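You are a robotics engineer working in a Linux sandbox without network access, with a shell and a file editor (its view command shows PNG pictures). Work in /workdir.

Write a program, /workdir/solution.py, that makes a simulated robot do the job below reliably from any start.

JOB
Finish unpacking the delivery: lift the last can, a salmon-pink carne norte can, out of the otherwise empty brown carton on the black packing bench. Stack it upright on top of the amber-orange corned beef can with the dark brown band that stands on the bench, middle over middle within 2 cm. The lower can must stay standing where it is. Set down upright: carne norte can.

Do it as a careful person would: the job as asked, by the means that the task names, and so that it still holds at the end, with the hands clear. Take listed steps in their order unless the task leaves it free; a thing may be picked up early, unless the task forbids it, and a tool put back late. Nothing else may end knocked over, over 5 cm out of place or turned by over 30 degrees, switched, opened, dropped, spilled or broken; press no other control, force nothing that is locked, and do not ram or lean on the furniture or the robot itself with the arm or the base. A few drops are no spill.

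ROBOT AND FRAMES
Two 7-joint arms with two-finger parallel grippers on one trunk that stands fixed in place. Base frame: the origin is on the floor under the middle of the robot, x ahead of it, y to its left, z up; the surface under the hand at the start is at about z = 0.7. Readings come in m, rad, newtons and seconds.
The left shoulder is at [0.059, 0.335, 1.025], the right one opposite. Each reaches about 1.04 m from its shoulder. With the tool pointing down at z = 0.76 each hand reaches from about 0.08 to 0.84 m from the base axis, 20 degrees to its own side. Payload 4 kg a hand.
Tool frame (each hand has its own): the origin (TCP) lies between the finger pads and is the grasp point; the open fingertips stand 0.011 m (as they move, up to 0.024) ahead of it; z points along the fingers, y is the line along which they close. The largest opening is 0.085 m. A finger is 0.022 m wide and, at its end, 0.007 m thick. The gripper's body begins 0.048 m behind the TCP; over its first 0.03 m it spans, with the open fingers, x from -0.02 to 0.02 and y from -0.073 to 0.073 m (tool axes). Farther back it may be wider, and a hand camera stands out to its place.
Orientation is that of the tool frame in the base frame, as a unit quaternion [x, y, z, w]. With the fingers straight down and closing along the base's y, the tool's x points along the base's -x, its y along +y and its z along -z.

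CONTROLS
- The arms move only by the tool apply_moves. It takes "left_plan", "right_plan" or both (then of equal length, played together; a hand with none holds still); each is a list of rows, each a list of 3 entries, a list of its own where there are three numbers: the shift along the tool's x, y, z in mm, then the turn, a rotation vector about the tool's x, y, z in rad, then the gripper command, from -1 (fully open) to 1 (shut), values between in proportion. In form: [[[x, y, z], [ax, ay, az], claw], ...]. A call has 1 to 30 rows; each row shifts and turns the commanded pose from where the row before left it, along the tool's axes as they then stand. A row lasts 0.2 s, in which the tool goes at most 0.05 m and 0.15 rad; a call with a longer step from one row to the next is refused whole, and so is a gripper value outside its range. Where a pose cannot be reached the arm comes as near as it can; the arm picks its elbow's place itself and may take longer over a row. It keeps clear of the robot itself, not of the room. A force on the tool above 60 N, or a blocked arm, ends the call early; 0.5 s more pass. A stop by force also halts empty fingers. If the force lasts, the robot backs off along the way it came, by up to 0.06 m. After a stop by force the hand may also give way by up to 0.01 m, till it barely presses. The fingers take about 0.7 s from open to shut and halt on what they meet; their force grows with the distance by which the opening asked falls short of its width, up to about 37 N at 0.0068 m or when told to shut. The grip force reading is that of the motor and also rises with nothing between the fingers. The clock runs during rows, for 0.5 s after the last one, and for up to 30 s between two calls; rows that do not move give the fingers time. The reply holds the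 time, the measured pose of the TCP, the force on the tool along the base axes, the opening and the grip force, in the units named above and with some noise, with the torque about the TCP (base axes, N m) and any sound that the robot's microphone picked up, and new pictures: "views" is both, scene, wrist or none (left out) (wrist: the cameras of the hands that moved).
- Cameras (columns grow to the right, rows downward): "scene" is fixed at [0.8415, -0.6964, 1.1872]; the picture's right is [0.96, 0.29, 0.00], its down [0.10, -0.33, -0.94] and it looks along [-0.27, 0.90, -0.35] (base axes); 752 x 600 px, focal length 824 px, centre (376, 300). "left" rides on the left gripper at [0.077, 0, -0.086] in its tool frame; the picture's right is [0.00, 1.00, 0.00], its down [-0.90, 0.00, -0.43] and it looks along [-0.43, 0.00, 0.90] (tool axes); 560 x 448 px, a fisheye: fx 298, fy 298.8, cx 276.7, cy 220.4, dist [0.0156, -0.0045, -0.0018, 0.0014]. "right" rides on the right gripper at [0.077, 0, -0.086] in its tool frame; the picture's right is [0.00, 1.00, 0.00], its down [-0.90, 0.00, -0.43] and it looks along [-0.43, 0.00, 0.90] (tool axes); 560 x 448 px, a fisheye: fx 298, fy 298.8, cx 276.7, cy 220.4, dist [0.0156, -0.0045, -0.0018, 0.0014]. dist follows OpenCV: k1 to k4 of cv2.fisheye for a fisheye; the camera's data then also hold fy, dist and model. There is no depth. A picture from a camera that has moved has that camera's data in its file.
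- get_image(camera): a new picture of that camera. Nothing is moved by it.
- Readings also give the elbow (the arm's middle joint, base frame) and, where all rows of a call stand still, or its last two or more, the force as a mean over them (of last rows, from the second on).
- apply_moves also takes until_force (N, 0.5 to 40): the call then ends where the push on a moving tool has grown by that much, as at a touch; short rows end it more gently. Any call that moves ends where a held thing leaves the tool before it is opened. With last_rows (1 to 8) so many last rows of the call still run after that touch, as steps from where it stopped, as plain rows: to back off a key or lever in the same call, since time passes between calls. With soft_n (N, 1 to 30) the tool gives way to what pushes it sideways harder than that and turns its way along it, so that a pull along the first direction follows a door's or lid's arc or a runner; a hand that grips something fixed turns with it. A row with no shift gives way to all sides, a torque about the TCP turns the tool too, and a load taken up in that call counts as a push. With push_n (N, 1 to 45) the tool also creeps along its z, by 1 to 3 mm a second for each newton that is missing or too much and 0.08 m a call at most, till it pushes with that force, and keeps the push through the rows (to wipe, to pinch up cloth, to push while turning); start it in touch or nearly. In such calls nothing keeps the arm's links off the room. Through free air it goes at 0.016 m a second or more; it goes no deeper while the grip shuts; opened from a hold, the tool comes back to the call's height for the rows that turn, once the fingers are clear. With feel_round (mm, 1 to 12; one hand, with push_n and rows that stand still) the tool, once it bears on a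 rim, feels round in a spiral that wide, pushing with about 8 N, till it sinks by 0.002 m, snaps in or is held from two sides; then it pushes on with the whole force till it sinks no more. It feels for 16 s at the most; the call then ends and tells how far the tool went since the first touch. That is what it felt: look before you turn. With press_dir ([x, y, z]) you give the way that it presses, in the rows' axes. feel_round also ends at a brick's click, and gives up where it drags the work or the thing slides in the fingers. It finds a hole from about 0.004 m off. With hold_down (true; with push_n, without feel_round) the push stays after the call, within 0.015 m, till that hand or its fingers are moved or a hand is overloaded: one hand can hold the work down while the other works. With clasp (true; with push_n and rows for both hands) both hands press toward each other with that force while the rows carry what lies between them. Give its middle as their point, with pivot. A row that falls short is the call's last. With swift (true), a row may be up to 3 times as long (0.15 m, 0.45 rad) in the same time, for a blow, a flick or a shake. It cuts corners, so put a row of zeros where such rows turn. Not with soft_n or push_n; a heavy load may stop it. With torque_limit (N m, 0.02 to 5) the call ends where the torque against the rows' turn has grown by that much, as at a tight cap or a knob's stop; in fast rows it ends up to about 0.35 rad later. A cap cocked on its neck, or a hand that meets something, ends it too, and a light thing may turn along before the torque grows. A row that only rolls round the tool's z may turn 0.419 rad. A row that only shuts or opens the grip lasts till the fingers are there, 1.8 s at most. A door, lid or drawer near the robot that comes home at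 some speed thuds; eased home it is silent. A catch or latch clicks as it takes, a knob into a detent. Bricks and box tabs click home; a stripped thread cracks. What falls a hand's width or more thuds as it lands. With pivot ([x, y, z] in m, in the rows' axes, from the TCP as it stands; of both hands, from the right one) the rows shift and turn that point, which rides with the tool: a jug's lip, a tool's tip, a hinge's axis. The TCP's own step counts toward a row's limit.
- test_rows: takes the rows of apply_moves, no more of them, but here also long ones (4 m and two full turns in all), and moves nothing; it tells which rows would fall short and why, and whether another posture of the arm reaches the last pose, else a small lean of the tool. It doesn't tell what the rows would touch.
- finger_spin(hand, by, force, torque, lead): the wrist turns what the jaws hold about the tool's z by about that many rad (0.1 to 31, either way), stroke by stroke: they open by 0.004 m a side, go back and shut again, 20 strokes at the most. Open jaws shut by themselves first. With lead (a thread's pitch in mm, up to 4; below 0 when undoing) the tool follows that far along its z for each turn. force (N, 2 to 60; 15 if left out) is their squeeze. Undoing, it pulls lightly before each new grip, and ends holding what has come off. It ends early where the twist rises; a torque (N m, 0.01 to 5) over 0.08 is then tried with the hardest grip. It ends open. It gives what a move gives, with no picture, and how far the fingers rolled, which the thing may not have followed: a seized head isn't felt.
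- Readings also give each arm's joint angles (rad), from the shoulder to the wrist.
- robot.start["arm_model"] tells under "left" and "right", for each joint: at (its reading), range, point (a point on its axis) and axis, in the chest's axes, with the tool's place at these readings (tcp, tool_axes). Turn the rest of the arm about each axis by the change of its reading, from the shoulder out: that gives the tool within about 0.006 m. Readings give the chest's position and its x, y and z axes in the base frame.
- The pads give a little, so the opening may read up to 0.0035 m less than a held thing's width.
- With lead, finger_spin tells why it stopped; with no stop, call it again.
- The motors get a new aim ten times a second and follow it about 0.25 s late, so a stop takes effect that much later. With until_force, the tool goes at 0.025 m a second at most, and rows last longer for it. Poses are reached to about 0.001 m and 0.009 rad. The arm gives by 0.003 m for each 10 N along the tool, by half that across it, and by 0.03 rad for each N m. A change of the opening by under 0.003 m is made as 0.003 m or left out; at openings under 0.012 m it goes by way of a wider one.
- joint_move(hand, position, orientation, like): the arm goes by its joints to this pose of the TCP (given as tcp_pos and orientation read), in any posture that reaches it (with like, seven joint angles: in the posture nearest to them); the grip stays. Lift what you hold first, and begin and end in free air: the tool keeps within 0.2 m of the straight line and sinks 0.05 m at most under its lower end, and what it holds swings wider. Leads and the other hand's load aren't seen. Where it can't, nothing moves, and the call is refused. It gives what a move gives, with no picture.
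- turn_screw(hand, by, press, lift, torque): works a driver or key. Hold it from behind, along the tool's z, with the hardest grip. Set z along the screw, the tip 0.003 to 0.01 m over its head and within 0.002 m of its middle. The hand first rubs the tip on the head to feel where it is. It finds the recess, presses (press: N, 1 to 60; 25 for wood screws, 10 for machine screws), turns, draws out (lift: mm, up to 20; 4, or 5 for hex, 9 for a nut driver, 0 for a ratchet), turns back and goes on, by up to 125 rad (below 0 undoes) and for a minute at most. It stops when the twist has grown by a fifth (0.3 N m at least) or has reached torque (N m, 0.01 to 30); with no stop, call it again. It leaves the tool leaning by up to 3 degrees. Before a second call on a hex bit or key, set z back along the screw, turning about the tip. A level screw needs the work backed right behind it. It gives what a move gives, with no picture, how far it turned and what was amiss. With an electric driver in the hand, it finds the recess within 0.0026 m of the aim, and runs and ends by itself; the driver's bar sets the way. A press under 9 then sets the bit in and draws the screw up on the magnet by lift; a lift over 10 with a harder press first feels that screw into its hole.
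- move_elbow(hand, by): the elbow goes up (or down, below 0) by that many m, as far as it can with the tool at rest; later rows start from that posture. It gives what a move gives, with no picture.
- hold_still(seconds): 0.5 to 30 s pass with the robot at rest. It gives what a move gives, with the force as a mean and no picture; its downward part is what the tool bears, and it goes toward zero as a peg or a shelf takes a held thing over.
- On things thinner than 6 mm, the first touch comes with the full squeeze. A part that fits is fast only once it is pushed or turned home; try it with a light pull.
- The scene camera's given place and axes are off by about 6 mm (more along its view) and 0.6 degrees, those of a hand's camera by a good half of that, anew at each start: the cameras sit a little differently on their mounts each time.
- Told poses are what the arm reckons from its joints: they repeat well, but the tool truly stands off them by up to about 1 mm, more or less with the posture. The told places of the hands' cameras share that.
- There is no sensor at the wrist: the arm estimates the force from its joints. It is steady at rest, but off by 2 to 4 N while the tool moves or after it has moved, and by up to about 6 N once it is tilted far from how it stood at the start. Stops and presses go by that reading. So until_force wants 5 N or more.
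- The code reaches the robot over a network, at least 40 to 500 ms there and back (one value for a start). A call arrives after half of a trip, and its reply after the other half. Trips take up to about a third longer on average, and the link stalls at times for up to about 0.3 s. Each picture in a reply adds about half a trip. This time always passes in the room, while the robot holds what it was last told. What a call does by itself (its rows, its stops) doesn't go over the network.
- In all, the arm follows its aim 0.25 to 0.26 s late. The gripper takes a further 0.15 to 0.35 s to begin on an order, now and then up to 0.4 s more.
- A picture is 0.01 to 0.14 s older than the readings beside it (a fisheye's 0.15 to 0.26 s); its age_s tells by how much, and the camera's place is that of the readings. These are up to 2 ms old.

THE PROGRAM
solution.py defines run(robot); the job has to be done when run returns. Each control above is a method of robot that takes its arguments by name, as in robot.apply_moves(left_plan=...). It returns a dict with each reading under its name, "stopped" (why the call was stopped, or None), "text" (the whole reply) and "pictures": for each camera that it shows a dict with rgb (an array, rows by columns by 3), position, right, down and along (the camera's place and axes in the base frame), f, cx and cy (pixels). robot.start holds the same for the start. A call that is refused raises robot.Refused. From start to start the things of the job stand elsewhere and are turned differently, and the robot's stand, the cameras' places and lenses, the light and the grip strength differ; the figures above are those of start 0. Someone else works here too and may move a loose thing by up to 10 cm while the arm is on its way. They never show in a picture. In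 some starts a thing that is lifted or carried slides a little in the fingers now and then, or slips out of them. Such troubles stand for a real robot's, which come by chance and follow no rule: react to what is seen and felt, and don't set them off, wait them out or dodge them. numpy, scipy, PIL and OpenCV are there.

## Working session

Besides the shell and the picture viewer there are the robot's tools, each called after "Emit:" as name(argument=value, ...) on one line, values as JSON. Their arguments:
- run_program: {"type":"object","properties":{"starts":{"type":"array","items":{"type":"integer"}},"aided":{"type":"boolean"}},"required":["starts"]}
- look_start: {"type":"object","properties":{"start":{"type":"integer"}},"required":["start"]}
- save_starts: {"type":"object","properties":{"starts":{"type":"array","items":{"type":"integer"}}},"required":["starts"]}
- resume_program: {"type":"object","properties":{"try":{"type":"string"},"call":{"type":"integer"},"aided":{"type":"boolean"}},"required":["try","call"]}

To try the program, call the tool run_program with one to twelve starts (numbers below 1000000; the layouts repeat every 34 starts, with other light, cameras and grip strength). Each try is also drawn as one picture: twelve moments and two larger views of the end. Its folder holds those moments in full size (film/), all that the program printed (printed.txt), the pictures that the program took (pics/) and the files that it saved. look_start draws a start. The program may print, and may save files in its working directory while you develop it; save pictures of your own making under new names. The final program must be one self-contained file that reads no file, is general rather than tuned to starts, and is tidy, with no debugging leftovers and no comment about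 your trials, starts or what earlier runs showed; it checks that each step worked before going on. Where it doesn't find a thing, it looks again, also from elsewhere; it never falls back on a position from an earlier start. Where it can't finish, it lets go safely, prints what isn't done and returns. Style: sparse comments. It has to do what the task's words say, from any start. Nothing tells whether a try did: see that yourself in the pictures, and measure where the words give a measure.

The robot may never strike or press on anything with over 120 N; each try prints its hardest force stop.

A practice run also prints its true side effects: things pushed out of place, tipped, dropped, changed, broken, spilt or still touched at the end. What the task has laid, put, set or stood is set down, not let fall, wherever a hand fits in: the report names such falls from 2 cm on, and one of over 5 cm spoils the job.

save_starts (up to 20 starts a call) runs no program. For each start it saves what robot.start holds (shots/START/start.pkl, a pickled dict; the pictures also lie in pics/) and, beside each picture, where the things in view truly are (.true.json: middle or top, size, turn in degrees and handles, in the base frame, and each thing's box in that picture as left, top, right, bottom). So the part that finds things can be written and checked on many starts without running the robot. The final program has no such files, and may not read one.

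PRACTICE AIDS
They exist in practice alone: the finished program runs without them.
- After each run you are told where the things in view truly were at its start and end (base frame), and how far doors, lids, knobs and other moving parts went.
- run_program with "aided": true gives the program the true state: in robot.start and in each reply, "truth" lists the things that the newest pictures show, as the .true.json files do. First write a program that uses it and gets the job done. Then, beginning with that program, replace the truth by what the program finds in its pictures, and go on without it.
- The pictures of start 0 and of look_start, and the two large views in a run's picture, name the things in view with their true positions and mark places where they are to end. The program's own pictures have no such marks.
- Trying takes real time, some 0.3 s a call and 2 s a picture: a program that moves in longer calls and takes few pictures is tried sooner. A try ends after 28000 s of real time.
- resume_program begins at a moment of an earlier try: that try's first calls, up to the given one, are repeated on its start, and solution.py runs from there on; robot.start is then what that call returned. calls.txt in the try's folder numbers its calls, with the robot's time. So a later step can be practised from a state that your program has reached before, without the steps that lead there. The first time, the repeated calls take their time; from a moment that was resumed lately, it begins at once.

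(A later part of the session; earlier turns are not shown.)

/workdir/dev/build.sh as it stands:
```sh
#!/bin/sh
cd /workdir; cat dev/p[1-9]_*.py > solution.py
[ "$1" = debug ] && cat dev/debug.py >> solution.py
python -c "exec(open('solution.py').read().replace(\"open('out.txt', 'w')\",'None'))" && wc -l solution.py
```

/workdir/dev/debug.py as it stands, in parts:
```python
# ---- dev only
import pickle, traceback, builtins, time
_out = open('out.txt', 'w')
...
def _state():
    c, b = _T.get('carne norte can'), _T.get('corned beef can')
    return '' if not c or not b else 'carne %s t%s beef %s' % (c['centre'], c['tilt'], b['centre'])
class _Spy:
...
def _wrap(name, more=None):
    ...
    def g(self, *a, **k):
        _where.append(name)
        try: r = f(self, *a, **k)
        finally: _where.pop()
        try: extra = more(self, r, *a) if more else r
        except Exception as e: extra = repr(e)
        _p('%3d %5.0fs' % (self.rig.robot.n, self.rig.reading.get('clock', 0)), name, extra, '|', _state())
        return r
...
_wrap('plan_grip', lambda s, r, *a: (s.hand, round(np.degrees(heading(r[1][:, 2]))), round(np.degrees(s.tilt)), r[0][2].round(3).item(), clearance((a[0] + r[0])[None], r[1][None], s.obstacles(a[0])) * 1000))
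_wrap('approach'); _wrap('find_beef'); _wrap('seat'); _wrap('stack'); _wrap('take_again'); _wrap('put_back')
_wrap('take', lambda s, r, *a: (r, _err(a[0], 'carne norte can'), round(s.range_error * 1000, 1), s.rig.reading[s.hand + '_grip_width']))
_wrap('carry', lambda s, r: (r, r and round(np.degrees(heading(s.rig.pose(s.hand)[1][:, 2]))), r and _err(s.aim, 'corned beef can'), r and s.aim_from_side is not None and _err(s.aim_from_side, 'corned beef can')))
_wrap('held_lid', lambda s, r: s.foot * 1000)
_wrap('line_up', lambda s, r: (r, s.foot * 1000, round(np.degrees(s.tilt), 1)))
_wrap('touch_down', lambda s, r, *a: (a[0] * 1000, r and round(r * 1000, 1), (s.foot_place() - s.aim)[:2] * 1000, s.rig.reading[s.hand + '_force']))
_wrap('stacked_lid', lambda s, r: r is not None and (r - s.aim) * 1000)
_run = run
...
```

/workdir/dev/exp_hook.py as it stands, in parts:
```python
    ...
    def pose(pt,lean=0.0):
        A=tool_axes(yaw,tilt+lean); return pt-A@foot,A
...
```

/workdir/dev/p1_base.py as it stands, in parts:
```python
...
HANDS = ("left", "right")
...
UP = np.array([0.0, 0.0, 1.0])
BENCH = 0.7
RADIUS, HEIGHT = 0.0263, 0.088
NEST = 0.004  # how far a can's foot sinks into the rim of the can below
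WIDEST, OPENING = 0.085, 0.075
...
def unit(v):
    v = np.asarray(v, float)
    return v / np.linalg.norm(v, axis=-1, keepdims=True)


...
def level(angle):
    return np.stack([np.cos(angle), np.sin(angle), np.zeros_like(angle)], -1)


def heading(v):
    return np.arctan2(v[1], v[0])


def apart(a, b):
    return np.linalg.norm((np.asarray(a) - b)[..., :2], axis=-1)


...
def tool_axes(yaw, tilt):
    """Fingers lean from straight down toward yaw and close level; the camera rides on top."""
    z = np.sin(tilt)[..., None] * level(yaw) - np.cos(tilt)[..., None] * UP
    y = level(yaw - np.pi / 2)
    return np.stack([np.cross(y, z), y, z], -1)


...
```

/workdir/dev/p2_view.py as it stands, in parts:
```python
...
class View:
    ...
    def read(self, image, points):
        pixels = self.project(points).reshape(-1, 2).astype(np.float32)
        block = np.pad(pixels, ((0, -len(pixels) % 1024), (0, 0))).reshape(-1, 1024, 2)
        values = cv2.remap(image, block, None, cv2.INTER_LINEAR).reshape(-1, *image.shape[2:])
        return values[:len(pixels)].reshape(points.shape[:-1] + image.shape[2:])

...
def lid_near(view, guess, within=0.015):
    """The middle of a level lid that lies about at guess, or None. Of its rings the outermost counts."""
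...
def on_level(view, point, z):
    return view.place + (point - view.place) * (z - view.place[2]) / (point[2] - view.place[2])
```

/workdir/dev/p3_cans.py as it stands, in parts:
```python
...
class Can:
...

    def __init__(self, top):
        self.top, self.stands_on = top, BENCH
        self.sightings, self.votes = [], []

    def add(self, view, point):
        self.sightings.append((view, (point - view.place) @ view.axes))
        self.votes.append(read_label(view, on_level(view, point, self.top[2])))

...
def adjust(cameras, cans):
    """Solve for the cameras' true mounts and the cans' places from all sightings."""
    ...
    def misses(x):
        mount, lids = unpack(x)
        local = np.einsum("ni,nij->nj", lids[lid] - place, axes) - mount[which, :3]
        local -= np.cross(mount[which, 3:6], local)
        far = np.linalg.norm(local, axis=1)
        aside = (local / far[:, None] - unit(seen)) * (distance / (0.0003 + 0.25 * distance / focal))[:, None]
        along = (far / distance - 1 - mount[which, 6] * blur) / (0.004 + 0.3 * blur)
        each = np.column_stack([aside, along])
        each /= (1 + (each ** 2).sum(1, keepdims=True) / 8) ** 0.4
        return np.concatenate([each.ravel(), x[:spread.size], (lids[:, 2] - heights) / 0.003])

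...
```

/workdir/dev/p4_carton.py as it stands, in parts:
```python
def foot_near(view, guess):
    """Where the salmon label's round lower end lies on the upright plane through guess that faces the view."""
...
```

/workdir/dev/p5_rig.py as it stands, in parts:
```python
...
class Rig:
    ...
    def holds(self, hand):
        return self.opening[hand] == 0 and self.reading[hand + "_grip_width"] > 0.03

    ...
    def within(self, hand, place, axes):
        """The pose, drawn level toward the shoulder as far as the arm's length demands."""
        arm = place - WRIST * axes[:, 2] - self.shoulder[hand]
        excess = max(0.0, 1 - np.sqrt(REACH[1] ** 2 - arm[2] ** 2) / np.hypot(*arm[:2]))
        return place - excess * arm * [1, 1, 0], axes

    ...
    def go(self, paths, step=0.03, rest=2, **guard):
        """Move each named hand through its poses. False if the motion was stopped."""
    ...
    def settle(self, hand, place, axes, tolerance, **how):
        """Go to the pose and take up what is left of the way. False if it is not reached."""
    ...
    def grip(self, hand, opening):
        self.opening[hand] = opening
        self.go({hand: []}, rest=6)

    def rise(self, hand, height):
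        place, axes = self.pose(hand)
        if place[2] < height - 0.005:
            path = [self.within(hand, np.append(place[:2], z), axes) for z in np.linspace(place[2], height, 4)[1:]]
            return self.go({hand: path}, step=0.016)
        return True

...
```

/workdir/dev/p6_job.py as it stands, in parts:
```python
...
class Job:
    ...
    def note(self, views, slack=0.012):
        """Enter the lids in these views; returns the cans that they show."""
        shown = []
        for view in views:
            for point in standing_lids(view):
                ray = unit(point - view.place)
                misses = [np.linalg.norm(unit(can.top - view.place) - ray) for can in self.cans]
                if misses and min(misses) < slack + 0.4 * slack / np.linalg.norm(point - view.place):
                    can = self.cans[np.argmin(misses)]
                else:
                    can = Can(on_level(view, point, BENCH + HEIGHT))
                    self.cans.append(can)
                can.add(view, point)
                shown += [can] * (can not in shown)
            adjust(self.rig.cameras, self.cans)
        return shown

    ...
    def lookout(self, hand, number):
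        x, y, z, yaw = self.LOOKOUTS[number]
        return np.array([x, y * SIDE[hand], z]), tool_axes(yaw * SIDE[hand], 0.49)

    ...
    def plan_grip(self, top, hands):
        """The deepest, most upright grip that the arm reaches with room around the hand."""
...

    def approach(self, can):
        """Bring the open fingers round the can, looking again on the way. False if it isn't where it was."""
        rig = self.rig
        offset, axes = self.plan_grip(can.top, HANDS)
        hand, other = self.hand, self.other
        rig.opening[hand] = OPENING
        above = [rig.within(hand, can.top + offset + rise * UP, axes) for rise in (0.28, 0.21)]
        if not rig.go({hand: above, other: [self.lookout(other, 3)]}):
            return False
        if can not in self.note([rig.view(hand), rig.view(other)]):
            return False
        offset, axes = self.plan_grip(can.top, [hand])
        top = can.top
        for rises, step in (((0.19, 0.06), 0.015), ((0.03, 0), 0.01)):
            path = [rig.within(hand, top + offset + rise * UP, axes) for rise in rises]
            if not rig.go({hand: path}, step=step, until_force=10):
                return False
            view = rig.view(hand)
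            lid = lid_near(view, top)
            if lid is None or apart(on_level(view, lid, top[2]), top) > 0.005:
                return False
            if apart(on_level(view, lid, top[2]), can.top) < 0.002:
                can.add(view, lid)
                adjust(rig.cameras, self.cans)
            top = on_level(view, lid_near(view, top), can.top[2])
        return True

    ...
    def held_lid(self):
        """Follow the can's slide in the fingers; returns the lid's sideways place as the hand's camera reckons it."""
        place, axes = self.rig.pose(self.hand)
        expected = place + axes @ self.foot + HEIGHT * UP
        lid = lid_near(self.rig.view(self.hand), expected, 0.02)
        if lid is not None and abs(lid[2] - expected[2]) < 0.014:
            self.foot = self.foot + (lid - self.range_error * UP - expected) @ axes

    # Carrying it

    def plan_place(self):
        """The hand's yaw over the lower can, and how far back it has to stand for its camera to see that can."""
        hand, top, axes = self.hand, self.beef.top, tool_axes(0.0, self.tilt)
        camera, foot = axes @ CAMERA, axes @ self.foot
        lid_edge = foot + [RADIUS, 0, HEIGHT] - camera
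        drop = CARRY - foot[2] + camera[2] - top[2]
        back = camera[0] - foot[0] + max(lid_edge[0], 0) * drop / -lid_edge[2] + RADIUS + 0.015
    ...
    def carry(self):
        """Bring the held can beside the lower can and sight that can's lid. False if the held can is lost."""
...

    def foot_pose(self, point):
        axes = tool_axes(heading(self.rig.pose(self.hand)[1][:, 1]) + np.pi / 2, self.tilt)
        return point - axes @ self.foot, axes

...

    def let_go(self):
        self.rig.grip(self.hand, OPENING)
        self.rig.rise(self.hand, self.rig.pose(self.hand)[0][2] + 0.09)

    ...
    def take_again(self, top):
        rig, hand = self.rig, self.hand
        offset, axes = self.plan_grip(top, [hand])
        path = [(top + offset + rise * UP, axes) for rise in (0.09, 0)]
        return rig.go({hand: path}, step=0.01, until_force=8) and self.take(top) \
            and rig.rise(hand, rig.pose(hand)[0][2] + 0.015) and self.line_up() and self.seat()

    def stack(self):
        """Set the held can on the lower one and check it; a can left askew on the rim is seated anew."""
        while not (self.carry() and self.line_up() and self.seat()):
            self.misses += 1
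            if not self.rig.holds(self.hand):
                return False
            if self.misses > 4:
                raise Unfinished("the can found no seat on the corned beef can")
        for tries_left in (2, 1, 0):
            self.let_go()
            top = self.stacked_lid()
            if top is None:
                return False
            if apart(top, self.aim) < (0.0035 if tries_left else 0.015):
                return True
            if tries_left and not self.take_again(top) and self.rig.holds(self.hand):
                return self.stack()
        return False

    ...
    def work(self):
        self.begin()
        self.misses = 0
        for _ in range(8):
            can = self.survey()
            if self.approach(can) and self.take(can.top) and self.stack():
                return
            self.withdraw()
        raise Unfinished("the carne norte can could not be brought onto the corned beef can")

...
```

```bash
cd /workdir; cat $(ls -d runs/* | tail -1)/out.txt
```

```text
0.16 0 0 z [-0.3 -0.1  0.2 -2.9 -3.8] [-0.1, -2.0, -2.8] beef tilt 0 1 0 rel [ 0.  0. 84.] 0 beef [0.69, 0.021, 0.744]
0.16 1.5 0 z [-0.5  0.   0.  -3.8 -4. ] [-0.1, -0.8, -3.2] beef tilt 0 0 0 rel [ 0. -1. 84.] 0 beef [0.69, 0.021, 0.744]
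0.16 -1.2 0 z [-0.3  0.1  0.3 -3.1 -4. ] [0.9, -2.2, -1.7] beef tilt 1 1 0 rel [-1.  0. 84.] 0 beef [0.688, 0.021, 0.744]
0.16 0 1.5 z [ 0.2  0.9  1.3 -2.6 -3.8] [0.2, -0.6, -2.8] beef tilt 1 1 0 rel [ 0. -1. 85.] 0 beef [0.686, 0.02, 0.744]
0.16 1 -1.5 z [-0.5 -0.1  0.2 -3.6 -3.9] [-0.7, -1.9, -2.7] beef tilt 1 1 0 rel [ 0.  1. 84.] 0 beef [0.685, 0.019, 0.744]
0.16 0 2.5 z [-0.   0.9  1.3 -3.2 -3.9] [1.2, -1.4, -1.6] beef tilt 1 1 0 rel [ 0. -1. 84.] 0 beef [0.684, 0.018, 0.744]
-0.16 0 0 z [-0.5 -0.2 -0.  -4.  -4.1] [0.2, -1.4, -1.1] beef tilt 0 0 0 rel [ 1. -1. 85.] 0 beef [0.685, 0.017, 0.744]
-0.16 1.5 0 z [-0.6 -0.5 -0.1 -3.7 -4. ] [0.0, -0.4, -2.0] beef tilt 1 1 0 rel [ 0.  1. 85.] 0 beef [0.687, 0.016, 0.744]
-0.16 -1.2 0 z [-0.6 -0.6  0.1 -4.1 -4.3] [1.0, -1.6, -2.3] beef tilt 0 0 0 rel [ 0. -1. 85.] 0 beef [0.687, 0.016, 0.744]
-0.16 0 1.5 z [-0.7 -0.7 -0.  -4.1 -4.2] [-0.3, -0.2, -2.1] beef tilt 1 0 0 rel [ 0.  0. 84.] 0 beef [0.688, 0.015, 0.744]
-0.16 1 -1.5 z [-0.7 -0.6  0.1 -4.4 -4.4] [-0.1, -1.3, -1.8] beef tilt 1 0 0 rel [ 1.  0. 84.] 0 beef [0.69, 0.016, 0.744]
-0.16 0 2.5 z [-0.7 -0.7 -0.4 -3.8 -4.3] [0.1, -1.1, -3.1] beef tilt 1 1 0 rel [ 0. -1. 84.] 0 beef [0.691, 0.014, 0.744]
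-0.16 0 0 z [-0.9 -0.6 -0.4 -4.2 -4.3] [-0.3, -1.4, -1.3] beef tilt 1 0 0 rel [ 1.  0. 85.] 0 beef [0.693, 0.013, 0.744]
-0.16 1.5 0 z [-0.7 -0.6  0.2 -4.  -4.3] [0.4, -1.3, -2.1] beef tilt 2 1 0 rel [ 1.  1. 84.] 0 beef [0.696, 0.012, 0.744]
-0.16 -1.2 0 z [-1.  -0.8 -0.7 -3.9 -4.3] [-0.4, -0.4, -2.6] beef tilt 1 0 0 rel [ 1.  0. 84.] 0 beef [0.696, 0.013, 0.744]
-0.16 0 1.5 z [-1.  -0.8 -0.3 -3.9 -4.4] [0.1, 0.5, -2.1] beef tilt 1 1 0 rel [ 1.  0. 84.] 0 beef [0.698, 0.012, 0.744]
-0.16 1 -1.5 z [-0.9 -0.7 -0.4 -4.3 -4.6] [-0.5, -1.7, -1.5] beef tilt 2 1 0 rel [ 1.  1. 84.] 0 beef [0.7, 0.012, 0.744]
-0.16 0 2.5 z [-0.7 -0.5 -0.1 -3.9 -4.4] [-1.0, -1.2, -1.7] beef tilt 2 1 0 rel [ 1. -1. 84.] 0 beef [0.702, 0.01, 0.744]
```

```bash
cd /workdir; python - <<'E'
s=open('dev/p3_cans.py').read()
s=s.replace("(lids[:, 2] - heights) / 0.003]","(lids[:, 2] - heights) / 0.001]")
s=s.replace("""        self.top, self.stands_on = top, BENCH
""","""        self.top, self.stands_on, self.gone = top, BENCH, False
""")
open('dev/p3_cans.py','w').write(s)

s=open('dev/p6_job.py').read()
a=s.index("    TAPS ="); b=s.index("    def __init__")
s=s[:a]+"""    OFFSETS = np.array([(0, 0), (-2.5, 0), (2.5, 0), (0, 2.5), (0, -2.5), (0, 0)]) / 1000

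"""+s[b:]
s=s.replace("""misses = [np.linalg.norm(unit(can.top - view.place) - ray) for can in self.cans]""","""misses = [np.linalg.norm(unit(can.top - view.place) - ray) + can.gone for can in self.cans]""")
a=s.index("    def approach"); b=s.index("    # Carrying it")
s=s[:a]+'''    def sight(self, can, top):
        """Where the hand's camera now sees the can's lid, which was at top, or None."""
        view = self.rig.view(self.hand)
        lid = lid_near(view, top)
        if lid is None:
            return None
        if apart(on_level(view, lid, top[2]), can.top) < 0.002:
            can.add(view, lid)
            adjust(self.rig.cameras, self.cans)
            lid = view.place + view.axes @ can.sightings[-1][1]
        return on_level(view, lid, can.top[2])

    def approach(self, can):
        """Bring the open fingers round the can, looking again on the way. Returns its lid, or None if it has moved."""
        rig = self.rig
        offset, axes = self.plan_grip(can.top, HANDS)
        hand, other = self.hand, self.other
        rig.opening[hand] = OPENING
        above = [rig.within(hand, can.top + offset + rise * UP, axes) for rise in (0.28, 0.21)]
        top = self.sight(can, can.top) if rig.go({hand: above, other: [self.lookout(other, 3)]}) else None
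        if top is None:
            return None
        offset, axes = self.plan_grip(top, [hand])
        for rises, step in (((0.19, 0.06), 0.015), ((0.03, 0), 0.01)):
            path = [rig.within(hand, top + offset + rise * UP, axes) for rise in rises]
            seen = self.sight(can, top) if rig.go({hand: path}, step=step, until_force=10) else None
            if seen is None or apart(seen, top) > 0.005:
                return None
            top = seen
        return top

    def take(self, top):
        """Shut the fingers on the can whose lid is at top. False if they don't hold it."""
        rig = self.rig
        lid = lid_near(rig.view(self.hand), top)
        self.lid_bias = np.zeros(3) if lid is None else np.clip(lid - top, -0.003, 0.003)
        self.origin = place, axes = rig.pose(self.hand)
        self.foot = (top - HEIGHT * UP - place) @ axes * [1, 0, 1]
        rig.grip(self.hand, 0)
        return rig.holds(self.hand)

    def follow_slide(self):
        """Take up how far the lid has slid between the fingers."""
        place, axes = self.rig.pose(self.hand)
        expected = place + axes @ self.foot + HEIGHT * UP
        lid = lid_near(self.rig.view(self.hand), expected, 0.02)
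        if lid is not None:
            slide = (lid - self.lid_bias - expected) @ axes
            if abs(slide[1]) < 0.003:
                self.foot = self.foot + slide * [1, 0, 1]

'''+s[b:]
a=s.index("    def foot_pose"); b=s.index("    def let_go")
s=s[:a]+'''    def foot_pose(self, point, lean=0.0):
        axes = tool_axes(heading(self.rig.pose(self.hand)[1][:, 1]) + np.pi / 2, self.tilt + lean)
        return point - axes @ self.foot, axes

    def foot_place(self):
        place, axes = self.rig.pose(self.hand)
        return place + axes @ self.foot

    def line_up(self):
        """Hold the can plumb over the lower one: its lid is seen from above, its foot from the side."""
        rig, hand = self.rig, self.hand
        here = self.foot_place()
        height = max(here[2], self.aim[2] + 0.03)
        path = [self.foot_pose(np.append(spot[:2], height)) for spot in (here, self.aim)]
        path.append(self.foot_pose(np.append(self.aim[:2], min(height, self.aim[2] + 0.05))))
        if not (rig.go({hand: path}, step=0.02)
                and rig.go({hand: [self.foot_pose(self.aim + 0.03 * UP)]}, step=0.01, until_force=10)):
            return False
        self.follow_slide()
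        view = rig.view(self.other)
        foot = foot_near(view, self.foot_place())
        if foot is not None and self.aim_from_side is not None:
            axes = rig.pose(hand)[1]
            forward, across = np.cross(UP, axes[:, 1]), level(heading(view.place - foot) + np.pi / 2)
            swing = ((foot - self.aim_from_side) - (self.foot_place() - self.aim)) @ across / (forward @ across)
            swing *= swing ** 2 / (swing ** 2 + 0.001 ** 2)
            self.foot = self.foot + swing * forward @ axes
            self.tilt -= swing / HEIGHT
        return rig.holds(hand)

    def touch_down(self, spot, lean=0.0):
        """Lower the can gently; returns how far its foot is then under the rim's level, or None if nothing bears it."""
        free = self.rig.go({self.hand: [self.foot_pose(spot - 0.014 * UP, lean)]}, step=0.002, until_force=5)
        return None if free or not self.rig.holds(self.hand) else spot[2] - self.foot_place()[2]

    def hook_in(self, offset):
        """Dip one edge of the foot inside the lower can's rim, draw it against the rim, straighten and set down.

        Returns whether the foot sank in, or None if nothing bears the can."""
        rig, hand, lean = self.rig, self.hand, 0.16
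        sideways = rig.pose(hand)[1][:, 1]
        forward = np.cross(UP, sideways)
        spot = self.aim + offset[0] * forward + offset[1] * sideways
        if not rig.settle(hand, *self.foot_pose(spot + 0.004 * forward + 0.016 * UP, lean), 0.0008, step=0.005):
            return None
        first = self.touch_down(spot + 0.004 * forward, lean)
        if first is None:
            return None
        rig.go({hand: [self.foot_pose(self.foot_place() + 0.0008 * UP, lean)]})
        hooked = np.append((spot - 0.0015 * forward)[:2], self.foot_place()[2])
        rig.go({hand: [self.foot_pose(hooked, lean)]}, step=0.0015)
        rig.go({hand: [self.foot_pose(hooked - share * NEST * UP, lean * (1 - share)) for share in (0.25, 0.5, 0.75, 1)]})
        last = self.touch_down(spot - 0.0007 * forward)
        return None if last is None else last > max(first + 0.002, 0.0015)

    def seat(self):
        """Set the held can down on the lower one, inside its rim if it will go. False if it finds no support."""
        for offset in self.OFFSETS:
            sank = self.hook_in(offset) if self.line_up() else None
            if sank is None:
                return False
            if sank:
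                self.aim = np.append(self.foot_place()[:2], self.aim[2])
                break
        return True

'''+s[b:]
s=s.replace("""            and rig.rise(hand, rig.pose(hand)[0][2] + 0.015) and self.line_up() and self.seat()
""","""            and self.seat()
""")
s=s.replace("while not (self.carry() and self.line_up() and self.seat()):","while not (self.carry() and self.seat()):")
s=s.replace("""            if self.approach(can) and self.take(can.top) and self.stack():
""","""            top = self.approach(can)
            can.gone = True
            if top is not None and self.take(top) and self.stack():
""")
open('dev/p6_job.py','w').write(s)

s=open('dev/debug.py').read()
s=s.replace("round(s.range_error * 1000, 1)","s.lid_bias * 1000").replace("_wrap('held_lid'","_wrap('follow_slide'")
a=s.index("_wrap('touch_down'"); b=s.index("_wrap('stacked_lid'")
s=s[:a]+"_wrap('touch_down', lambda s, r, *a: r and round(r * 1000, 1)); _wrap('hook_in')\n"+s[b:]
s=s.replace("_wrap('approach');","_wrap('approach', lambda s, r, *a: r is not None);")
s=s.replace("name, extra, '|', _state())","name, re.sub(r'array|np.float64|[(),]', '', str(extra)), '|', _state())").replace("import pickle,","import re, pickle,")
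s=s.replace("'carne %s t%s beef %s' % (c['centre'], c['tilt'], b['centre'])","'%s t%s b %s' % (np.round(1000 * np.array(c['centre'])).astype(int), c['tilt'], np.round(1000 * np.array(b['centre'][:2])).astype(int))")
open('dev/debug.py','w').write(s)
E
dev/build.sh debug
cat > dev/rep.sh <<'E'
#!/bin/sh
# brief report of a batch: rep.sh 010
cd /workdir; for d in runs/$1_*; do echo "== $d"; grep -v -E "plan_grip|approach True|follow_slide|seat True|hook_in True|stack True" $d/out.txt | awk '{ if ($3=="touch_down") printf "td %s ", $4; else print }' | sed -e 's/\[\[0\..*|/|/' -e 's/  */ /g' | cut -c1-${2:-130}; done
E
chmod +x dev/rep.sh
```

```text
904 solution.py
```

Emit:
run_program(starts=[10,3,4,8,9,11,12,13], aided=true)

```text
start 10: the program ran to its end; ended at 119 s after 67 calls; force stops 0; side effects: none; picture: runs/010_start10/film.png
truly, at the start (base frame, m): carne norte can middle [0.883, -0.142, 0.748], turned -90.0 degrees; corned beef can middle [0.466, 0.077, 0.744], turned -43.0 degrees; corn chip bag middle [0.698, 0.245, 0.887], turned 101.0 degrees; corn chip bag middle [0.696, 0.255, 0.846], turned 90.0 degrees; cheese puff bag middle [0.681, 0.338, 0.877], turned -97.0 degrees; tomato sardine can middle [0.56, -0.28, 0.744], turned -90.0 degrees; snack carton front flap middle [0.616, 0.343, 0.792], turned to 250.0 degrees (shut 0.0, open 130.0); cracker bag middle [0.713, 0.271, 0.813], turned -76.0 degrees; choco bite bag middle [0.702, 0.385, 0.839], turned 169.0 degrees; wafer bag middle [0.684, 0.444, 0.896], turned -101.0 degrees; snack carton right flap middle [0.762, 0.106, 0.843], turned to 184.0 degrees (shut 0.0, open 130.0); mackerel can middle [0.515, 0.39, 0.744], turned -71.0 degrees; choco bite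 bag middle [0.714, 0.203, 0.751], turned -82.0 degrees; can carton front flap middle [0.744, -0.149, 0.833], turned to 252.0 degrees (shut 0.0, open 130.0); milk candy bag middle [0.699, 0.452, 0.863], turned -14.0 degrees; choco bite bag middle [0.824, 0.318, 0.912], turned 128.0 degrees
truly, at the end (base frame, m): carne norte can middle [0.466, 0.073, 0.828], turned -39.0 degrees; corned beef can middle [0.466, 0.074, 0.744], turned -44.0 degrees; cheese puff bag middle [0.681, 0.338, 0.877], turned -97.0 degrees; corn chip bag middle [0.698, 0.245, 0.887], turned 101.0 degrees; snack carton front flap middle [0.616, 0.343, 0.792], turned to 250.0 degrees (shut 0.0, open 130.0); mackerel can middle [0.515, 0.39, 0.744], turned -71.0 degrees; corn chip bag middle [0.696, 0.255, 0.846], turned 90.0 degrees; wafer bag middle [0.684, 0.444, 0.896], turned -101.0 degrees; choco bite bag middle [0.702, 0.385, 0.839], turned 169.0 degrees; cracker bag middle [0.713, 0.271, 0.813], turned -76.0 degrees; snack carton right flap middle [0.762, 0.106, 0.843], turned to 184.0 degrees (shut 0.0, open 130.0); milk candy bag middle [0.699, 0.452, 0.863], turned -14.0 degrees; prawn cracker bag middle [0.715, 0.435, 0.803], turned 104.0 degrees; choco bite bag middle [0.714, 0.203, 0.751], turned -82.0 degrees; can carton left flap middle [0.838, 0.049, 0.904], turned to 118.0 degrees (shut 0.0, open 130.0); can carton front flap middle [0.744, -0.15, 0.833], turned to 252.0 degrees (shut 0.0, open 130.0)
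truly, parts that move: snack carton front flap turns from 0 (shut) to 130 (open) degrees: 250 at the start, 250 to 250 on the way, 250 at the end; snack carton right flap turns from 0 (shut) to 130 (open) degrees: 184 at the start, 184 to 184 on the way, 184 at the end; can carton front flap turns from 0 (shut) to 130 (open) degrees: 252 at the start, 252 to 252 on the way, 252 at the end; can carton left flap turns from 0 (shut) to 130 (open) degrees: 118 at the start, 118 to 118 on the way, 118 at the end; can carton back flap turns from 0 (shut) to 130 (open) degrees: 106 at the start, 106 to 106 on the way, 106 at the end; can carton right flap turns from 0 (shut) to 130 (open) degrees: 232 at the start, 232 to 232 on the way, 232 at the end
Done: the carne norte can stands on the corned beef can.

start 3: the program ran to its end; ended at 79 s after 34 calls; force stops 0; side effects: none; picture: runs/010_start3/film.png
truly, at the start (base frame, m): carne norte can middle [0.883, -0.042, 0.748], turned -90.0 degrees; corned beef can middle [0.617, 0.046, 0.744], turned 111.0 degrees; corn chip bag middle [0.698, 0.345, 0.887], turned 101.0 degrees; corn chip bag middle [0.696, 0.355, 0.846], turned 90.0 degrees; snack carton right flap middle [0.762, 0.206, 0.843], turned to 184.0 degrees (shut 0.0, open 130.0); cheese puff bag middle [0.681, 0.438, 0.877], turned -97.0 degrees; cracker bag middle [0.713, 0.37, 0.813], turned -76.0 degrees; snack carton front flap middle [0.616, 0.443, 0.792], turned to 250.0 degrees (shut 0.0, open 130.0); tomato sardine can middle [0.56, -0.18, 0.744], turned -90.0 degrees; choco bite bag middle [0.714, 0.303, 0.751], turned -82.0 degrees; can carton left flap middle [0.838, 0.148, 0.904], turned to 118.0 degrees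 (shut 0.0, open 130.0); choco bite bag middle [0.703, 0.484, 0.839], turned 169.0 degrees; mackerel can middle [0.515, 0.49, 0.744], turned -71.0 degrees; cheese puff bag middle [0.815, 0.346, 0.846], turned 85.0 degrees; choco bite bag middle [0.843, 0.305, 0.876], turned -107.0 degrees; can carton front flap middle [0.744, -0.05, 0.833], turned to 252.0 degrees (shut 0.0, open 130.0)
truly, at the end (base frame, m): carne norte can middle [0.616, 0.046, 0.828], turned -102.0 degrees; corned beef can middle [0.617, 0.046, 0.744], turned 111.0 degrees; corn chip bag middle [0.698, 0.345, 0.887], turned 101.0 degrees; can carton front flap middle [0.744, -0.05, 0.833], turned to 252.0 degrees (shut 0.0, open 130.0); can carton left flap middle [0.838, 0.148, 0.904], turned to 118.0 degrees (shut 0.0, open 130.0); corn chip bag middle [0.696, 0.355, 0.846], turned 90.0 degrees; snack carton right flap middle [0.762, 0.206, 0.843], turned to 184.0 degrees (shut 0.0, open 130.0); cheese puff bag middle [0.681, 0.438, 0.877], turned -97.0 degrees; cracker bag middle [0.713, 0.37, 0.813], turned -76.0 degrees; snack carton front flap middle [0.616, 0.443, 0.792], turned to 250.0 degrees (shut 0.0, open 130.0); choco bite bag middle [0.714, 0.303, 0.751], turned -82.0 degrees; can carton back flap middle [0.944, -0.021, 0.916], turned to 106.0 degrees (shut 0.0, open 130.0); choco bite bag middle [0.843, 0.305, 0.876], turned -107.0 degrees; cheese puff bag middle [0.815, 0.346, 0.846], turned 85.0 degrees; can carton middle [0.84, -0.055, 0.786], turned -90.0 degrees; choco bite bag middle [0.703, 0.484, 0.839], turned 169.0 degrees
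truly, parts that move: snack carton right flap turns from 0 (shut) to 130 (open) degrees: 184 at the start, 184 to 184 on the way, 184 at the end; snack carton front flap turns from 0 (shut) to 130 (open) degrees: 250 at the start, 250 to 250 on the way, 250 at the end; can carton left flap turns from 0 (shut) to 130 (open) degrees: 118 at the start, 118 to 118 on the way, 118 at the end; can carton front flap turns from 0 (shut) to 130 (open) degrees: 252 at the start, 252 to 252 on the way, 252 at the end; can carton right flap turns from 0 (shut) to 130 (open) degrees: 232 at the start, 232 to 232 on the way, 232 at the end; can carton back flap turns from 0 (shut) to 130 (open) degrees: 106 at the start, 106 to 106 on the way, 106 at the end
Done: the carne norte can stands on the corned beef can.

start 4: the program ran to its end; ended at 67 s after 35 calls; force stops 0; side effects: none; picture: runs/010_start4/film.png
truly, at the start (base frame, m): carne norte can middle [0.883, -0.042, 0.748], turned -90.0 degrees; corned beef can middle [0.587, 0.128, 0.744], turned 10.0 degrees; tomato sardine can middle [0.56, -0.18, 0.744], turned -90.0 degrees; corn chip bag middle [0.698, 0.345, 0.887], turned 101.0 degrees; corn chip bag middle [0.696, 0.355, 0.846], turned 90.0 degrees; cheese puff bag middle [0.681, 0.438, 0.877], turned -97.0 degrees; snack carton right flap middle [0.762, 0.206, 0.843], turned to 184.0 degrees (shut 0.0, open 130.0); can carton front flap middle [0.744, -0.049, 0.833], turned to 252.0 degrees (shut 0.0, open 130.0); snack carton front flap middle [0.616, 0.443, 0.792], turned to 250.0 degrees (shut 0.0, open 130.0); cracker bag middle [0.713, 0.371, 0.813], turned -76.0 degrees; choco bite bag middle [0.714, 0.303, 0.751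], turned -82.0 degrees; can carton right flap middle [0.867, -0.232, 0.838], turned to 232.0 degrees (shut 0.0, open 130.0); mackerel can middle [0.515, 0.49, 0.744], turned -71.0 degrees; can carton left flap middle [0.838, 0.149, 0.904], turned to 118.0 degrees (shut 0.0, open 130.0); cracker bag middle [0.723, 0.346, 0.736], turned -106.0 degrees; corn chip bag middle [0.717, 0.423, 0.774], turned 154.0 degrees
truly, at the end (base frame, m): carne norte can middle [0.586, 0.128, 0.828], turned -100.0 degrees; corned beef can middle [0.586, 0.128, 0.744], turned 10.0 degrees; corn chip bag middle [0.698, 0.345, 0.887], turned 101.0 degrees; snack carton right flap middle [0.762, 0.206, 0.843], turned to 184.0 degrees (shut 0.0, open 130.0); corn chip bag middle [0.696, 0.355, 0.846], turned 90.0 degrees; cheese puff bag middle [0.681, 0.438, 0.877], turned -97.0 degrees; can carton left flap middle [0.838, 0.149, 0.904], turned to 118.0 degrees (shut 0.0, open 130.0); snack carton front flap middle [0.616, 0.443, 0.792], turned to 250.0 degrees (shut 0.0, open 130.0); can carton front flap middle [0.744, -0.049, 0.833], turned to 252.0 degrees (shut 0.0, open 130.0); cracker bag middle [0.713, 0.371, 0.813], turned -76.0 degrees; wafer bag middle [0.684, 0.544, 0.896], turned -101.0 degrees; mackerel can middle [0.515, 0.49, 0.744], turned -71.0 degrees; choco bite bag middle [0.843, 0.306, 0.876], turned -107.0 degrees; choco bite bag middle [0.714, 0.303, 0.751], turned -82.0 degrees; corn chip bag middle [0.717, 0.423, 0.774], turned 154.0 degrees; cheese puff bag middle [0.815, 0.346, 0.846], turned 85.0 degrees
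truly, parts that move: snack carton right flap turns from 0 (shut) to 130 (open) degrees: 184 at the start, 184 to 184 on the way, 184 at the end; can carton front flap turns from 0 (shut) to 130 (open) degrees: 252 at the start, 252 to 252 on the way, 252 at the end; snack carton front flap turns from 0 (shut) to 130 (open) degrees: 250 at the start, 250 to 250 on the way, 250 at the end; can carton right flap turns from 0 (shut) to 130 (open) degrees: 232 at the start, 232 to 232 on the way, 232 at the end; can carton left flap turns from 0 (shut) to 130 (open) degrees: 118 at the start, 118 to 118 on the way, 118 at the end; can carton back flap turns from 0 (shut) to 130 (open) degrees: 106 at the start, 106 to 106 on the way, 106 at the end
Done: the carne norte can stands on the corned beef can.

start 8: the program ran to its end; ended at 72 s after 34 calls; force stops 0; side effects: none; picture: runs/010_start8/film.png
truly, at the start (base frame, m): carne norte can middle [0.883, -0.042, 0.748], turned -90.0 degrees; corned beef can middle [0.611, -0.098, 0.744], turned -65.0 degrees; corn chip bag middle [0.698, 0.345, 0.887], turned 101.0 degrees; snack carton right flap middle [0.762, 0.206, 0.843], turned to 184.0 degrees (shut 0.0, open 130.0); tomato sardine can middle [0.56, -0.18, 0.744], turned -90.0 degrees; corn chip bag middle [0.696, 0.355, 0.846], turned 90.0 degrees; can carton left flap middle [0.838, 0.148, 0.904], turned to 118.0 degrees (shut 0.0, open 130.0); can carton front flap middle [0.744, -0.05, 0.833], turned to 252.0 degrees (shut 0.0, open 130.0); cracker bag middle [0.713, 0.37, 0.813], turned -76.0 degrees; cheese puff bag middle [0.681, 0.438, 0.877], turned -97.0 degrees; choco bite bag middle [0.714, 0.303, 0.751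], turned -82.0 degrees; choco bite bag middle [0.843, 0.305, 0.876], turned -107.0 degrees; snack carton front flap middle [0.616, 0.443, 0.792], turned to 250.0 degrees (shut 0.0, open 130.0); cheese puff bag middle [0.815, 0.346, 0.846], turned 85.0 degrees; cracker bag middle [0.723, 0.346, 0.736], turned -106.0 degrees; choco bite bag middle [0.824, 0.417, 0.912], turned 128.0 degrees
truly, at the end (base frame, m): carne norte can middle [0.608, -0.098, 0.828], turned -82.0 degrees; corned beef can middle [0.609, -0.099, 0.744], turned -66.0 degrees; can carton front flap middle [0.744, -0.05, 0.833], turned to 252.0 degrees (shut 0.0, open 130.0); tomato sardine can middle [0.56, -0.18, 0.744], turned -90.0 degrees; can carton right flap middle [0.867, -0.233, 0.838], turned to 232.0 degrees (shut 0.0, open 130.0); can carton left flap middle [0.838, 0.148, 0.904], turned to 118.0 degrees (shut 0.0, open 130.0); can carton middle [0.84, -0.055, 0.786], turned -90.0 degrees; can carton back flap middle [0.944, -0.021, 0.916], turned to 106.0 degrees (shut 0.0, open 130.0); snack carton right flap middle [0.762, 0.206, 0.843], turned to 184.0 degrees (shut 0.0, open 130.0); chili sardine can middle [1.019, -0.085, 1.034], turned 48.0 degrees; afritada can middle [1.021, -0.141, 1.03], turned -142.0 degrees; menudo can middle [1.02, -0.03, 1.03], turned -112.0 degrees; corn oil sardine can middle [1.019, -0.085, 0.946], turned -82.0 degrees; spanish sardine can middle [1.021, -0.141, 0.946], turned -40.0 degrees; meat loaf can middle [1.02, -0.196, 1.03], turned -15.0 degrees; hot sardine can middle [1.02, -0.03, 0.946], turned -98.0 degrees
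truly, parts that move: snack carton right flap turns from 0 (shut) to 130 (open) degrees: 184 at the start, 184 to 184 on the way, 184 at the end; can carton left flap turns from 0 (shut) to 130 (open) degrees: 118 at the start, 118 to 118 on the way, 118 at the end; can carton front flap turns from 0 (shut) to 130 (open) degrees: 252 at the start, 252 to 252 on the way, 252 at the end; snack carton front flap turns from 0 (shut) to 130 (open) degrees: 250 at the start, 250 to 250 on the way, 250 at the end; can carton right flap turns from 0 (shut) to 130 (open) degrees: 232 at the start, 232 to 232 on the way, 232 at the end; can carton back flap turns from 0 (shut) to 130 (open) degrees: 106 at the start, 106 to 106 on the way, 106 at the end
Done: the carne norte can stands on the corned beef can.

start 9: the program ran to its end; ended at 77 s after 35 calls; force stops 0; side effects: none; picture: runs/010_start9/film.png
truly, at the start (base frame, m): carne norte can middle [0.883, 0.008, 0.748], turned -90.0 degrees; corned beef can middle [0.505, 0.03, 0.744], turned 9.0 degrees; tomato sardine can middle [0.56, -0.13, 0.744], turned -90.0 degrees; can carton front flap middle [0.744, 0.0, 0.833], turned to 252.0 degrees (shut 0.0, open 130.0); can carton right flap middle [0.867, -0.183, 0.838], turned to 232.0 degrees (shut 0.0, open 130.0); corn chip bag middle [0.698, 0.395, 0.887], turned 101.0 degrees; snack carton right flap middle [0.762, 0.256, 0.843], turned to 184.0 degrees (shut 0.0, open 130.0); corn chip bag middle [0.696, 0.405, 0.846], turned 90.0 degrees; can carton left flap middle [0.838, 0.198, 0.904], turned to 118.0 degrees (shut 0.0, open 130.0)
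truly, at the end (base frame, m): carne norte can middle [0.504, 0.03, 0.828], turned -79.0 degrees; corned beef can middle [0.504, 0.03, 0.744], turned 9.0 degrees; tomato sardine can middle [0.56, -0.13, 0.744], turned -90.0 degrees; can carton front flap middle [0.744, 0.0, 0.833], turned to 252.0 degrees (shut 0.0, open 130.0); snack carton right flap middle [0.762, 0.256, 0.843], turned to 184.0 degrees (shut 0.0, open 130.0); can carton left flap middle [0.838, 0.198, 0.904], turned to 118.0 degrees (shut 0.0, open 130.0); corn chip bag middle [0.698, 0.395, 0.887], turned 101.0 degrees; can carton middle [0.84, -0.005, 0.786], turned -90.0 degrees; can carton right flap middle [0.867, -0.183, 0.838], turned to 232.0 degrees (shut 0.0, open 130.0)
truly, parts that move: can carton front flap turns from 0 (shut) to 130 (open) degrees: 252 at the start, 252 to 252 on the way, 252 at the end; can carton right flap turns from 0 (shut) to 130 (open) degrees: 232 at the start, 232 to 232 on the way, 232 at the end; snack carton right flap turns from 0 (shut) to 130 (open) degrees: 184 at the start, 184 to 184 on the way, 184 at the end; can carton left flap turns from 0 (shut) to 130 (open) degrees: 118 at the start, 118 to 118 on the way, 118 at the end; snack carton front flap turns from 0 (shut) to 130 (open) degrees: 250 at the start, 250 to 250 on the way, 250 at the end; can carton back flap turns from 0 (shut) to 130 (open) degrees: 106 at the start, 106 to 106 on the way, 106 at the end
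Done: the carne norte can stands on the corned beef can.

start 11: the program ran to its end; ended at 80 s after 34 calls; force stops 0; side effects: none; picture: runs/010_start11/film.png
truly, at the start (base frame, m): carne norte can middle [0.883, -0.042, 0.748], turned -90.0 degrees; corned beef can middle [0.472, -0.009, 0.744], turned 3.0 degrees; corn chip bag middle [0.698, 0.345, 0.887], turned 101.0 degrees; tomato sardine can middle [0.56, -0.18, 0.744], turned -90.0 degrees; corn chip bag middle [0.696, 0.355, 0.846], turned 90.0 degrees; snack carton right flap middle [0.762, 0.206, 0.843], turned to 184.0 degrees (shut 0.0, open 130.0); can carton front flap middle [0.744, -0.05, 0.833], turned to 252.0 degrees (shut 0.0, open 130.0); cheese puff bag middle [0.681, 0.438, 0.877], turned -97.0 degrees; cracker bag middle [0.713, 0.37, 0.813], turned -76.0 degrees; can carton left flap middle [0.838, 0.148, 0.904], turned to 118.0 degrees (shut 0.0, open 130.0); snack carton front flap middle [0.616, 0.443, 0.792], turned to 250.0 degrees (shut 0.0, open 130.0); choco bite bag middle [0.714, 0.303, 0.751], turned -82.0 degrees; choco bite bag middle [0.843, 0.305, 0.876], turned -107.0 degrees; cheese puff bag middle [0.815, 0.346, 0.846], turned 85.0 degrees; choco bite bag middle [0.703, 0.484, 0.839], turned 169.0 degrees; choco bite bag middle [0.824, 0.417, 0.912], turned 128.0 degrees
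truly, at the end (base frame, m): carne norte can middle [0.47, -0.01, 0.828], turned -100.0 degrees; corned beef can middle [0.471, -0.009, 0.744], turned 3.0 degrees; corn chip bag middle [0.698, 0.345, 0.887], turned 101.0 degrees; can carton front flap middle [0.744, -0.05, 0.833], turned to 252.0 degrees (shut 0.0, open 130.0); tomato sardine can middle [0.56, -0.18, 0.744], turned -90.0 degrees; corn chip bag middle [0.696, 0.355, 0.846], turned 90.0 degrees; snack carton right flap middle [0.762, 0.206, 0.843], turned to 184.0 degrees (shut 0.0, open 130.0); cheese puff bag middle [0.681, 0.438, 0.877], turned -97.0 degrees; cracker bag middle [0.713, 0.37, 0.813], turned -76.0 degrees; snack carton front flap middle [0.616, 0.443, 0.792], turned to 250.0 degrees (shut 0.0, open 130.0); choco bite bag middle [0.714, 0.303, 0.751], turned -82.0 degrees; can carton left flap middle [0.838, 0.148, 0.904], turned to 118.0 degrees (shut 0.0, open 130.0); mackerel can middle [0.515, 0.49, 0.744], turned -71.0 degrees; cracker bag middle [0.723, 0.346, 0.736], turned -106.0 degrees; choco bite bag middle [0.703, 0.484, 0.839], turned 169.0 degrees; cheese puff bag middle [0.815, 0.346, 0.846], turned 85.0 degrees
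truly, parts that move: snack carton right flap turns from 0 (shut) to 130 (open) degrees: 184 at the start, 184 to 184 on the way, 184 at the end; can carton front flap turns from 0 (shut) to 130 (open) degrees: 252 at the start, 252 to 252 on the way, 252 at the end; can carton left flap turns from 0 (shut) to 130 (open) degrees: 118 at the start, 118 to 118 on the way, 118 at the end; snack carton front flap turns from 0 (shut) to 130 (open) degrees: 250 at the start, 250 to 250 on the way, 250 at the end; can carton right flap turns from 0 (shut) to 130 (open) degrees: 232 at the start, 232 to 232 on the way, 232 at the end; can carton back flap turns from 0 (shut) to 130 (open) degrees: 106 at the start, 106 to 106 on the way, 106 at the end
Done: the carne norte can stands on the corned beef can.

start 12: the program ran to its end; ended at 74 s after 35 calls; force stops 0; side effects: none; picture: runs/010_start12/film.png
truly, at the start (base frame, m): carne norte can middle [0.883, -0.042, 0.748], turned -90.0 degrees; corned beef can middle [0.554, -0.036, 0.744], turned 37.0 degrees; snack carton right flap middle [0.762, 0.206, 0.843], turned to 184.0 degrees (shut 0.0, open 130.0); corn chip bag middle [0.698, 0.345, 0.887], turned 101.0 degrees; corn chip bag middle [0.696, 0.355, 0.846], turned 90.0 degrees; can carton left flap middle [0.838, 0.149, 0.904], turned to 118.0 degrees (shut 0.0, open 130.0); can carton front flap middle [0.744, -0.049, 0.833], turned to 252.0 degrees (shut 0.0, open 130.0); cracker bag middle [0.713, 0.371, 0.813], turned -76.0 degrees; cheese puff bag middle [0.681, 0.438, 0.877], turned -97.0 degrees; tomato sardine can middle [0.56, -0.18, 0.744], turned -90.0 degrees; snack carton front flap middle [0.616,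 0.443, 0.792], turned to 250.0 degrees (shut 0.0, open 130.0); choco bite bag middle [0.843, 0.306, 0.876], turned -107.0 degrees; cheese puff bag middle [0.815, 0.346, 0.846], turned 85.0 degrees; corn chip bag middle [0.823, 0.317, 0.779], turned -94.0 degrees; choco bite bag middle [0.824, 0.418, 0.912], turned 128.0 degrees; choco bite bag middle [0.702, 0.485, 0.839], turned 169.0 degrees
truly, at the end (base frame, m): carne norte can middle [0.552, -0.036, 0.828], turned -105.0 degrees; corned beef can middle [0.552, -0.036, 0.744], turned 37.0 degrees; can carton front flap middle [0.744, -0.049, 0.833], turned to 252.0 degrees (shut 0.0, open 130.0); tomato sardine can middle [0.56, -0.18, 0.744], turned -90.0 degrees; corn chip bag middle [0.698, 0.345, 0.887], turned 101.0 degrees; snack carton right flap middle [0.762, 0.206, 0.843], turned to 184.0 degrees (shut 0.0, open 130.0); corn chip bag middle [0.696, 0.355, 0.846], turned 90.0 degrees; can carton left flap middle [0.838, 0.149, 0.904], turned to 118.0 degrees (shut 0.0, open 130.0); cheese puff bag middle [0.681, 0.438, 0.877], turned -97.0 degrees; cracker bag middle [0.713, 0.371, 0.813], turned -76.0 degrees; choco bite bag middle [0.714, 0.303, 0.751], turned -82.0 degrees; snack carton front flap middle [0.616, 0.443, 0.792], turned to 250.0 degrees (shut 0.0, open 130.0); can carton middle [0.84, -0.055, 0.786], turned -90.0 degrees; can carton back flap middle [0.944, -0.021, 0.916], turned to 106.0 degrees (shut 0.0, open 130.0); can carton right flap middle [0.867, -0.232, 0.838], turned to 232.0 degrees (shut 0.0, open 130.0); choco bite bag middle [0.843, 0.306, 0.876], turned -107.0 degrees
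truly, parts that move: snack carton right flap turns from 0 (shut) to 130 (open) degrees: 184 at the start, 184 to 184 on the way, 184 at the end; can carton left flap turns from 0 (shut) to 130 (open) degrees: 118 at the start, 118 to 118 on the way, 118 at the end; can carton front flap turns from 0 (shut) to 130 (open) degrees: 252 at the start, 252 to 252 on the way, 252 at the end; snack carton front flap turns from 0 (shut) to 130 (open) degrees: 250 at the start, 250 to 250 on the way, 250 at the end; can carton right flap turns from 0 (shut) to 130 (open) degrees: 232 at the start, 232 to 232 on the way, 232 at the end; can carton back flap turns from 0 (shut) to 130 (open) degrees: 106 at the start, 106 to 106 on the way, 106 at the end
Done: the carne norte can stands on the corned beef can.

start 13: the program ran to its end; ended at 69 s after 34 calls; force stops 0; side effects: none; picture: runs/010_start13/film.png
truly, at the start (base frame, m): carne norte can middle [0.883, -0.042, 0.748], turned -90.0 degrees; corned beef can middle [0.487, -0.048, 0.744], turned -7.0 degrees; tomato sardine can middle [0.56, -0.18, 0.744], turned -90.0 degrees; corn chip bag middle [0.698, 0.345, 0.887], turned 101.0 degrees; snack carton right flap middle [0.762, 0.206, 0.843], turned to 184.0 degrees (shut 0.0, open 130.0); can carton front flap middle [0.744, -0.049, 0.833], turned to 252.0 degrees (shut 0.0, open 130.0); corn chip bag middle [0.696, 0.355, 0.846], turned 90.0 degrees; can carton left flap middle [0.838, 0.149, 0.904], turned to 118.0 degrees (shut 0.0, open 130.0); cheese puff bag middle [0.681, 0.438, 0.877], turned -97.0 degrees; cracker bag middle [0.713, 0.371, 0.813], turned -76.0 degrees; snack carton front flap middle [0.616,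 0.443, 0.792], turned to 250.0 degrees (shut 0.0, open 130.0)
truly, at the end (base frame, m): carne norte can middle [0.486, -0.049, 0.828], turned -105.0 degrees; corned beef can middle [0.486, -0.05, 0.744], turned -8.0 degrees; tomato sardine can middle [0.56, -0.18, 0.744], turned -90.0 degrees; can carton front flap middle [0.744, -0.049, 0.833], turned to 252.0 degrees (shut 0.0, open 130.0); corn chip bag middle [0.698, 0.345, 0.887], turned 101.0 degrees; snack carton right flap middle [0.762, 0.206, 0.843], turned to 184.0 degrees (shut 0.0, open 130.0); corn chip bag middle [0.696, 0.355, 0.846], turned 90.0 degrees; cheese puff bag middle [0.681, 0.438, 0.877], turned -97.0 degrees; can carton left flap middle [0.838, 0.149, 0.904], turned to 118.0 degrees (shut 0.0, open 130.0); cracker bag middle [0.713, 0.371, 0.813], turned -76.0 degrees; choco bite bag middle [0.714, 0.303, 0.751], turned -82.0 degrees; snack carton front flap middle [0.616, 0.443, 0.792], turned to 250.0 degrees (shut 0.0, open 130.0); cracker bag middle [0.723, 0.346, 0.736], turned -106.0 degrees; choco bite bag middle [0.843, 0.306, 0.876], turned -107.0 degrees; can carton middle [0.84, -0.055, 0.786], turned -90.0 degrees; cheese puff bag middle [0.815, 0.346, 0.846], turned 85.0 degrees
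truly, parts that move: snack carton right flap turns from 0 (shut) to 130 (open) degrees: 184 at the start, 184 to 184 on the way, 184 at the end; can carton front flap turns from 0 (shut) to 130 (open) degrees: 252 at the start, 252 to 252 on the way, 252 at the end; can carton left flap turns from 0 (shut) to 130 (open) degrees: 118 at the start, 118 to 118 on the way, 118 at the end; snack carton front flap turns from 0 (shut) to 130 (open) degrees: 250 at the start, 250 to 250 on the way, 250 at the end; can carton right flap turns from 0 (shut) to 130 (open) degrees: 232 at the start, 232 to 232 on the way, 232 at the end; can carton back flap turns from 0 (shut) to 130 (open) degrees: 106 at the start, 106 to 106 on the way, 106 at the end
Done: the carne norte can stands on the corned beef can.
```

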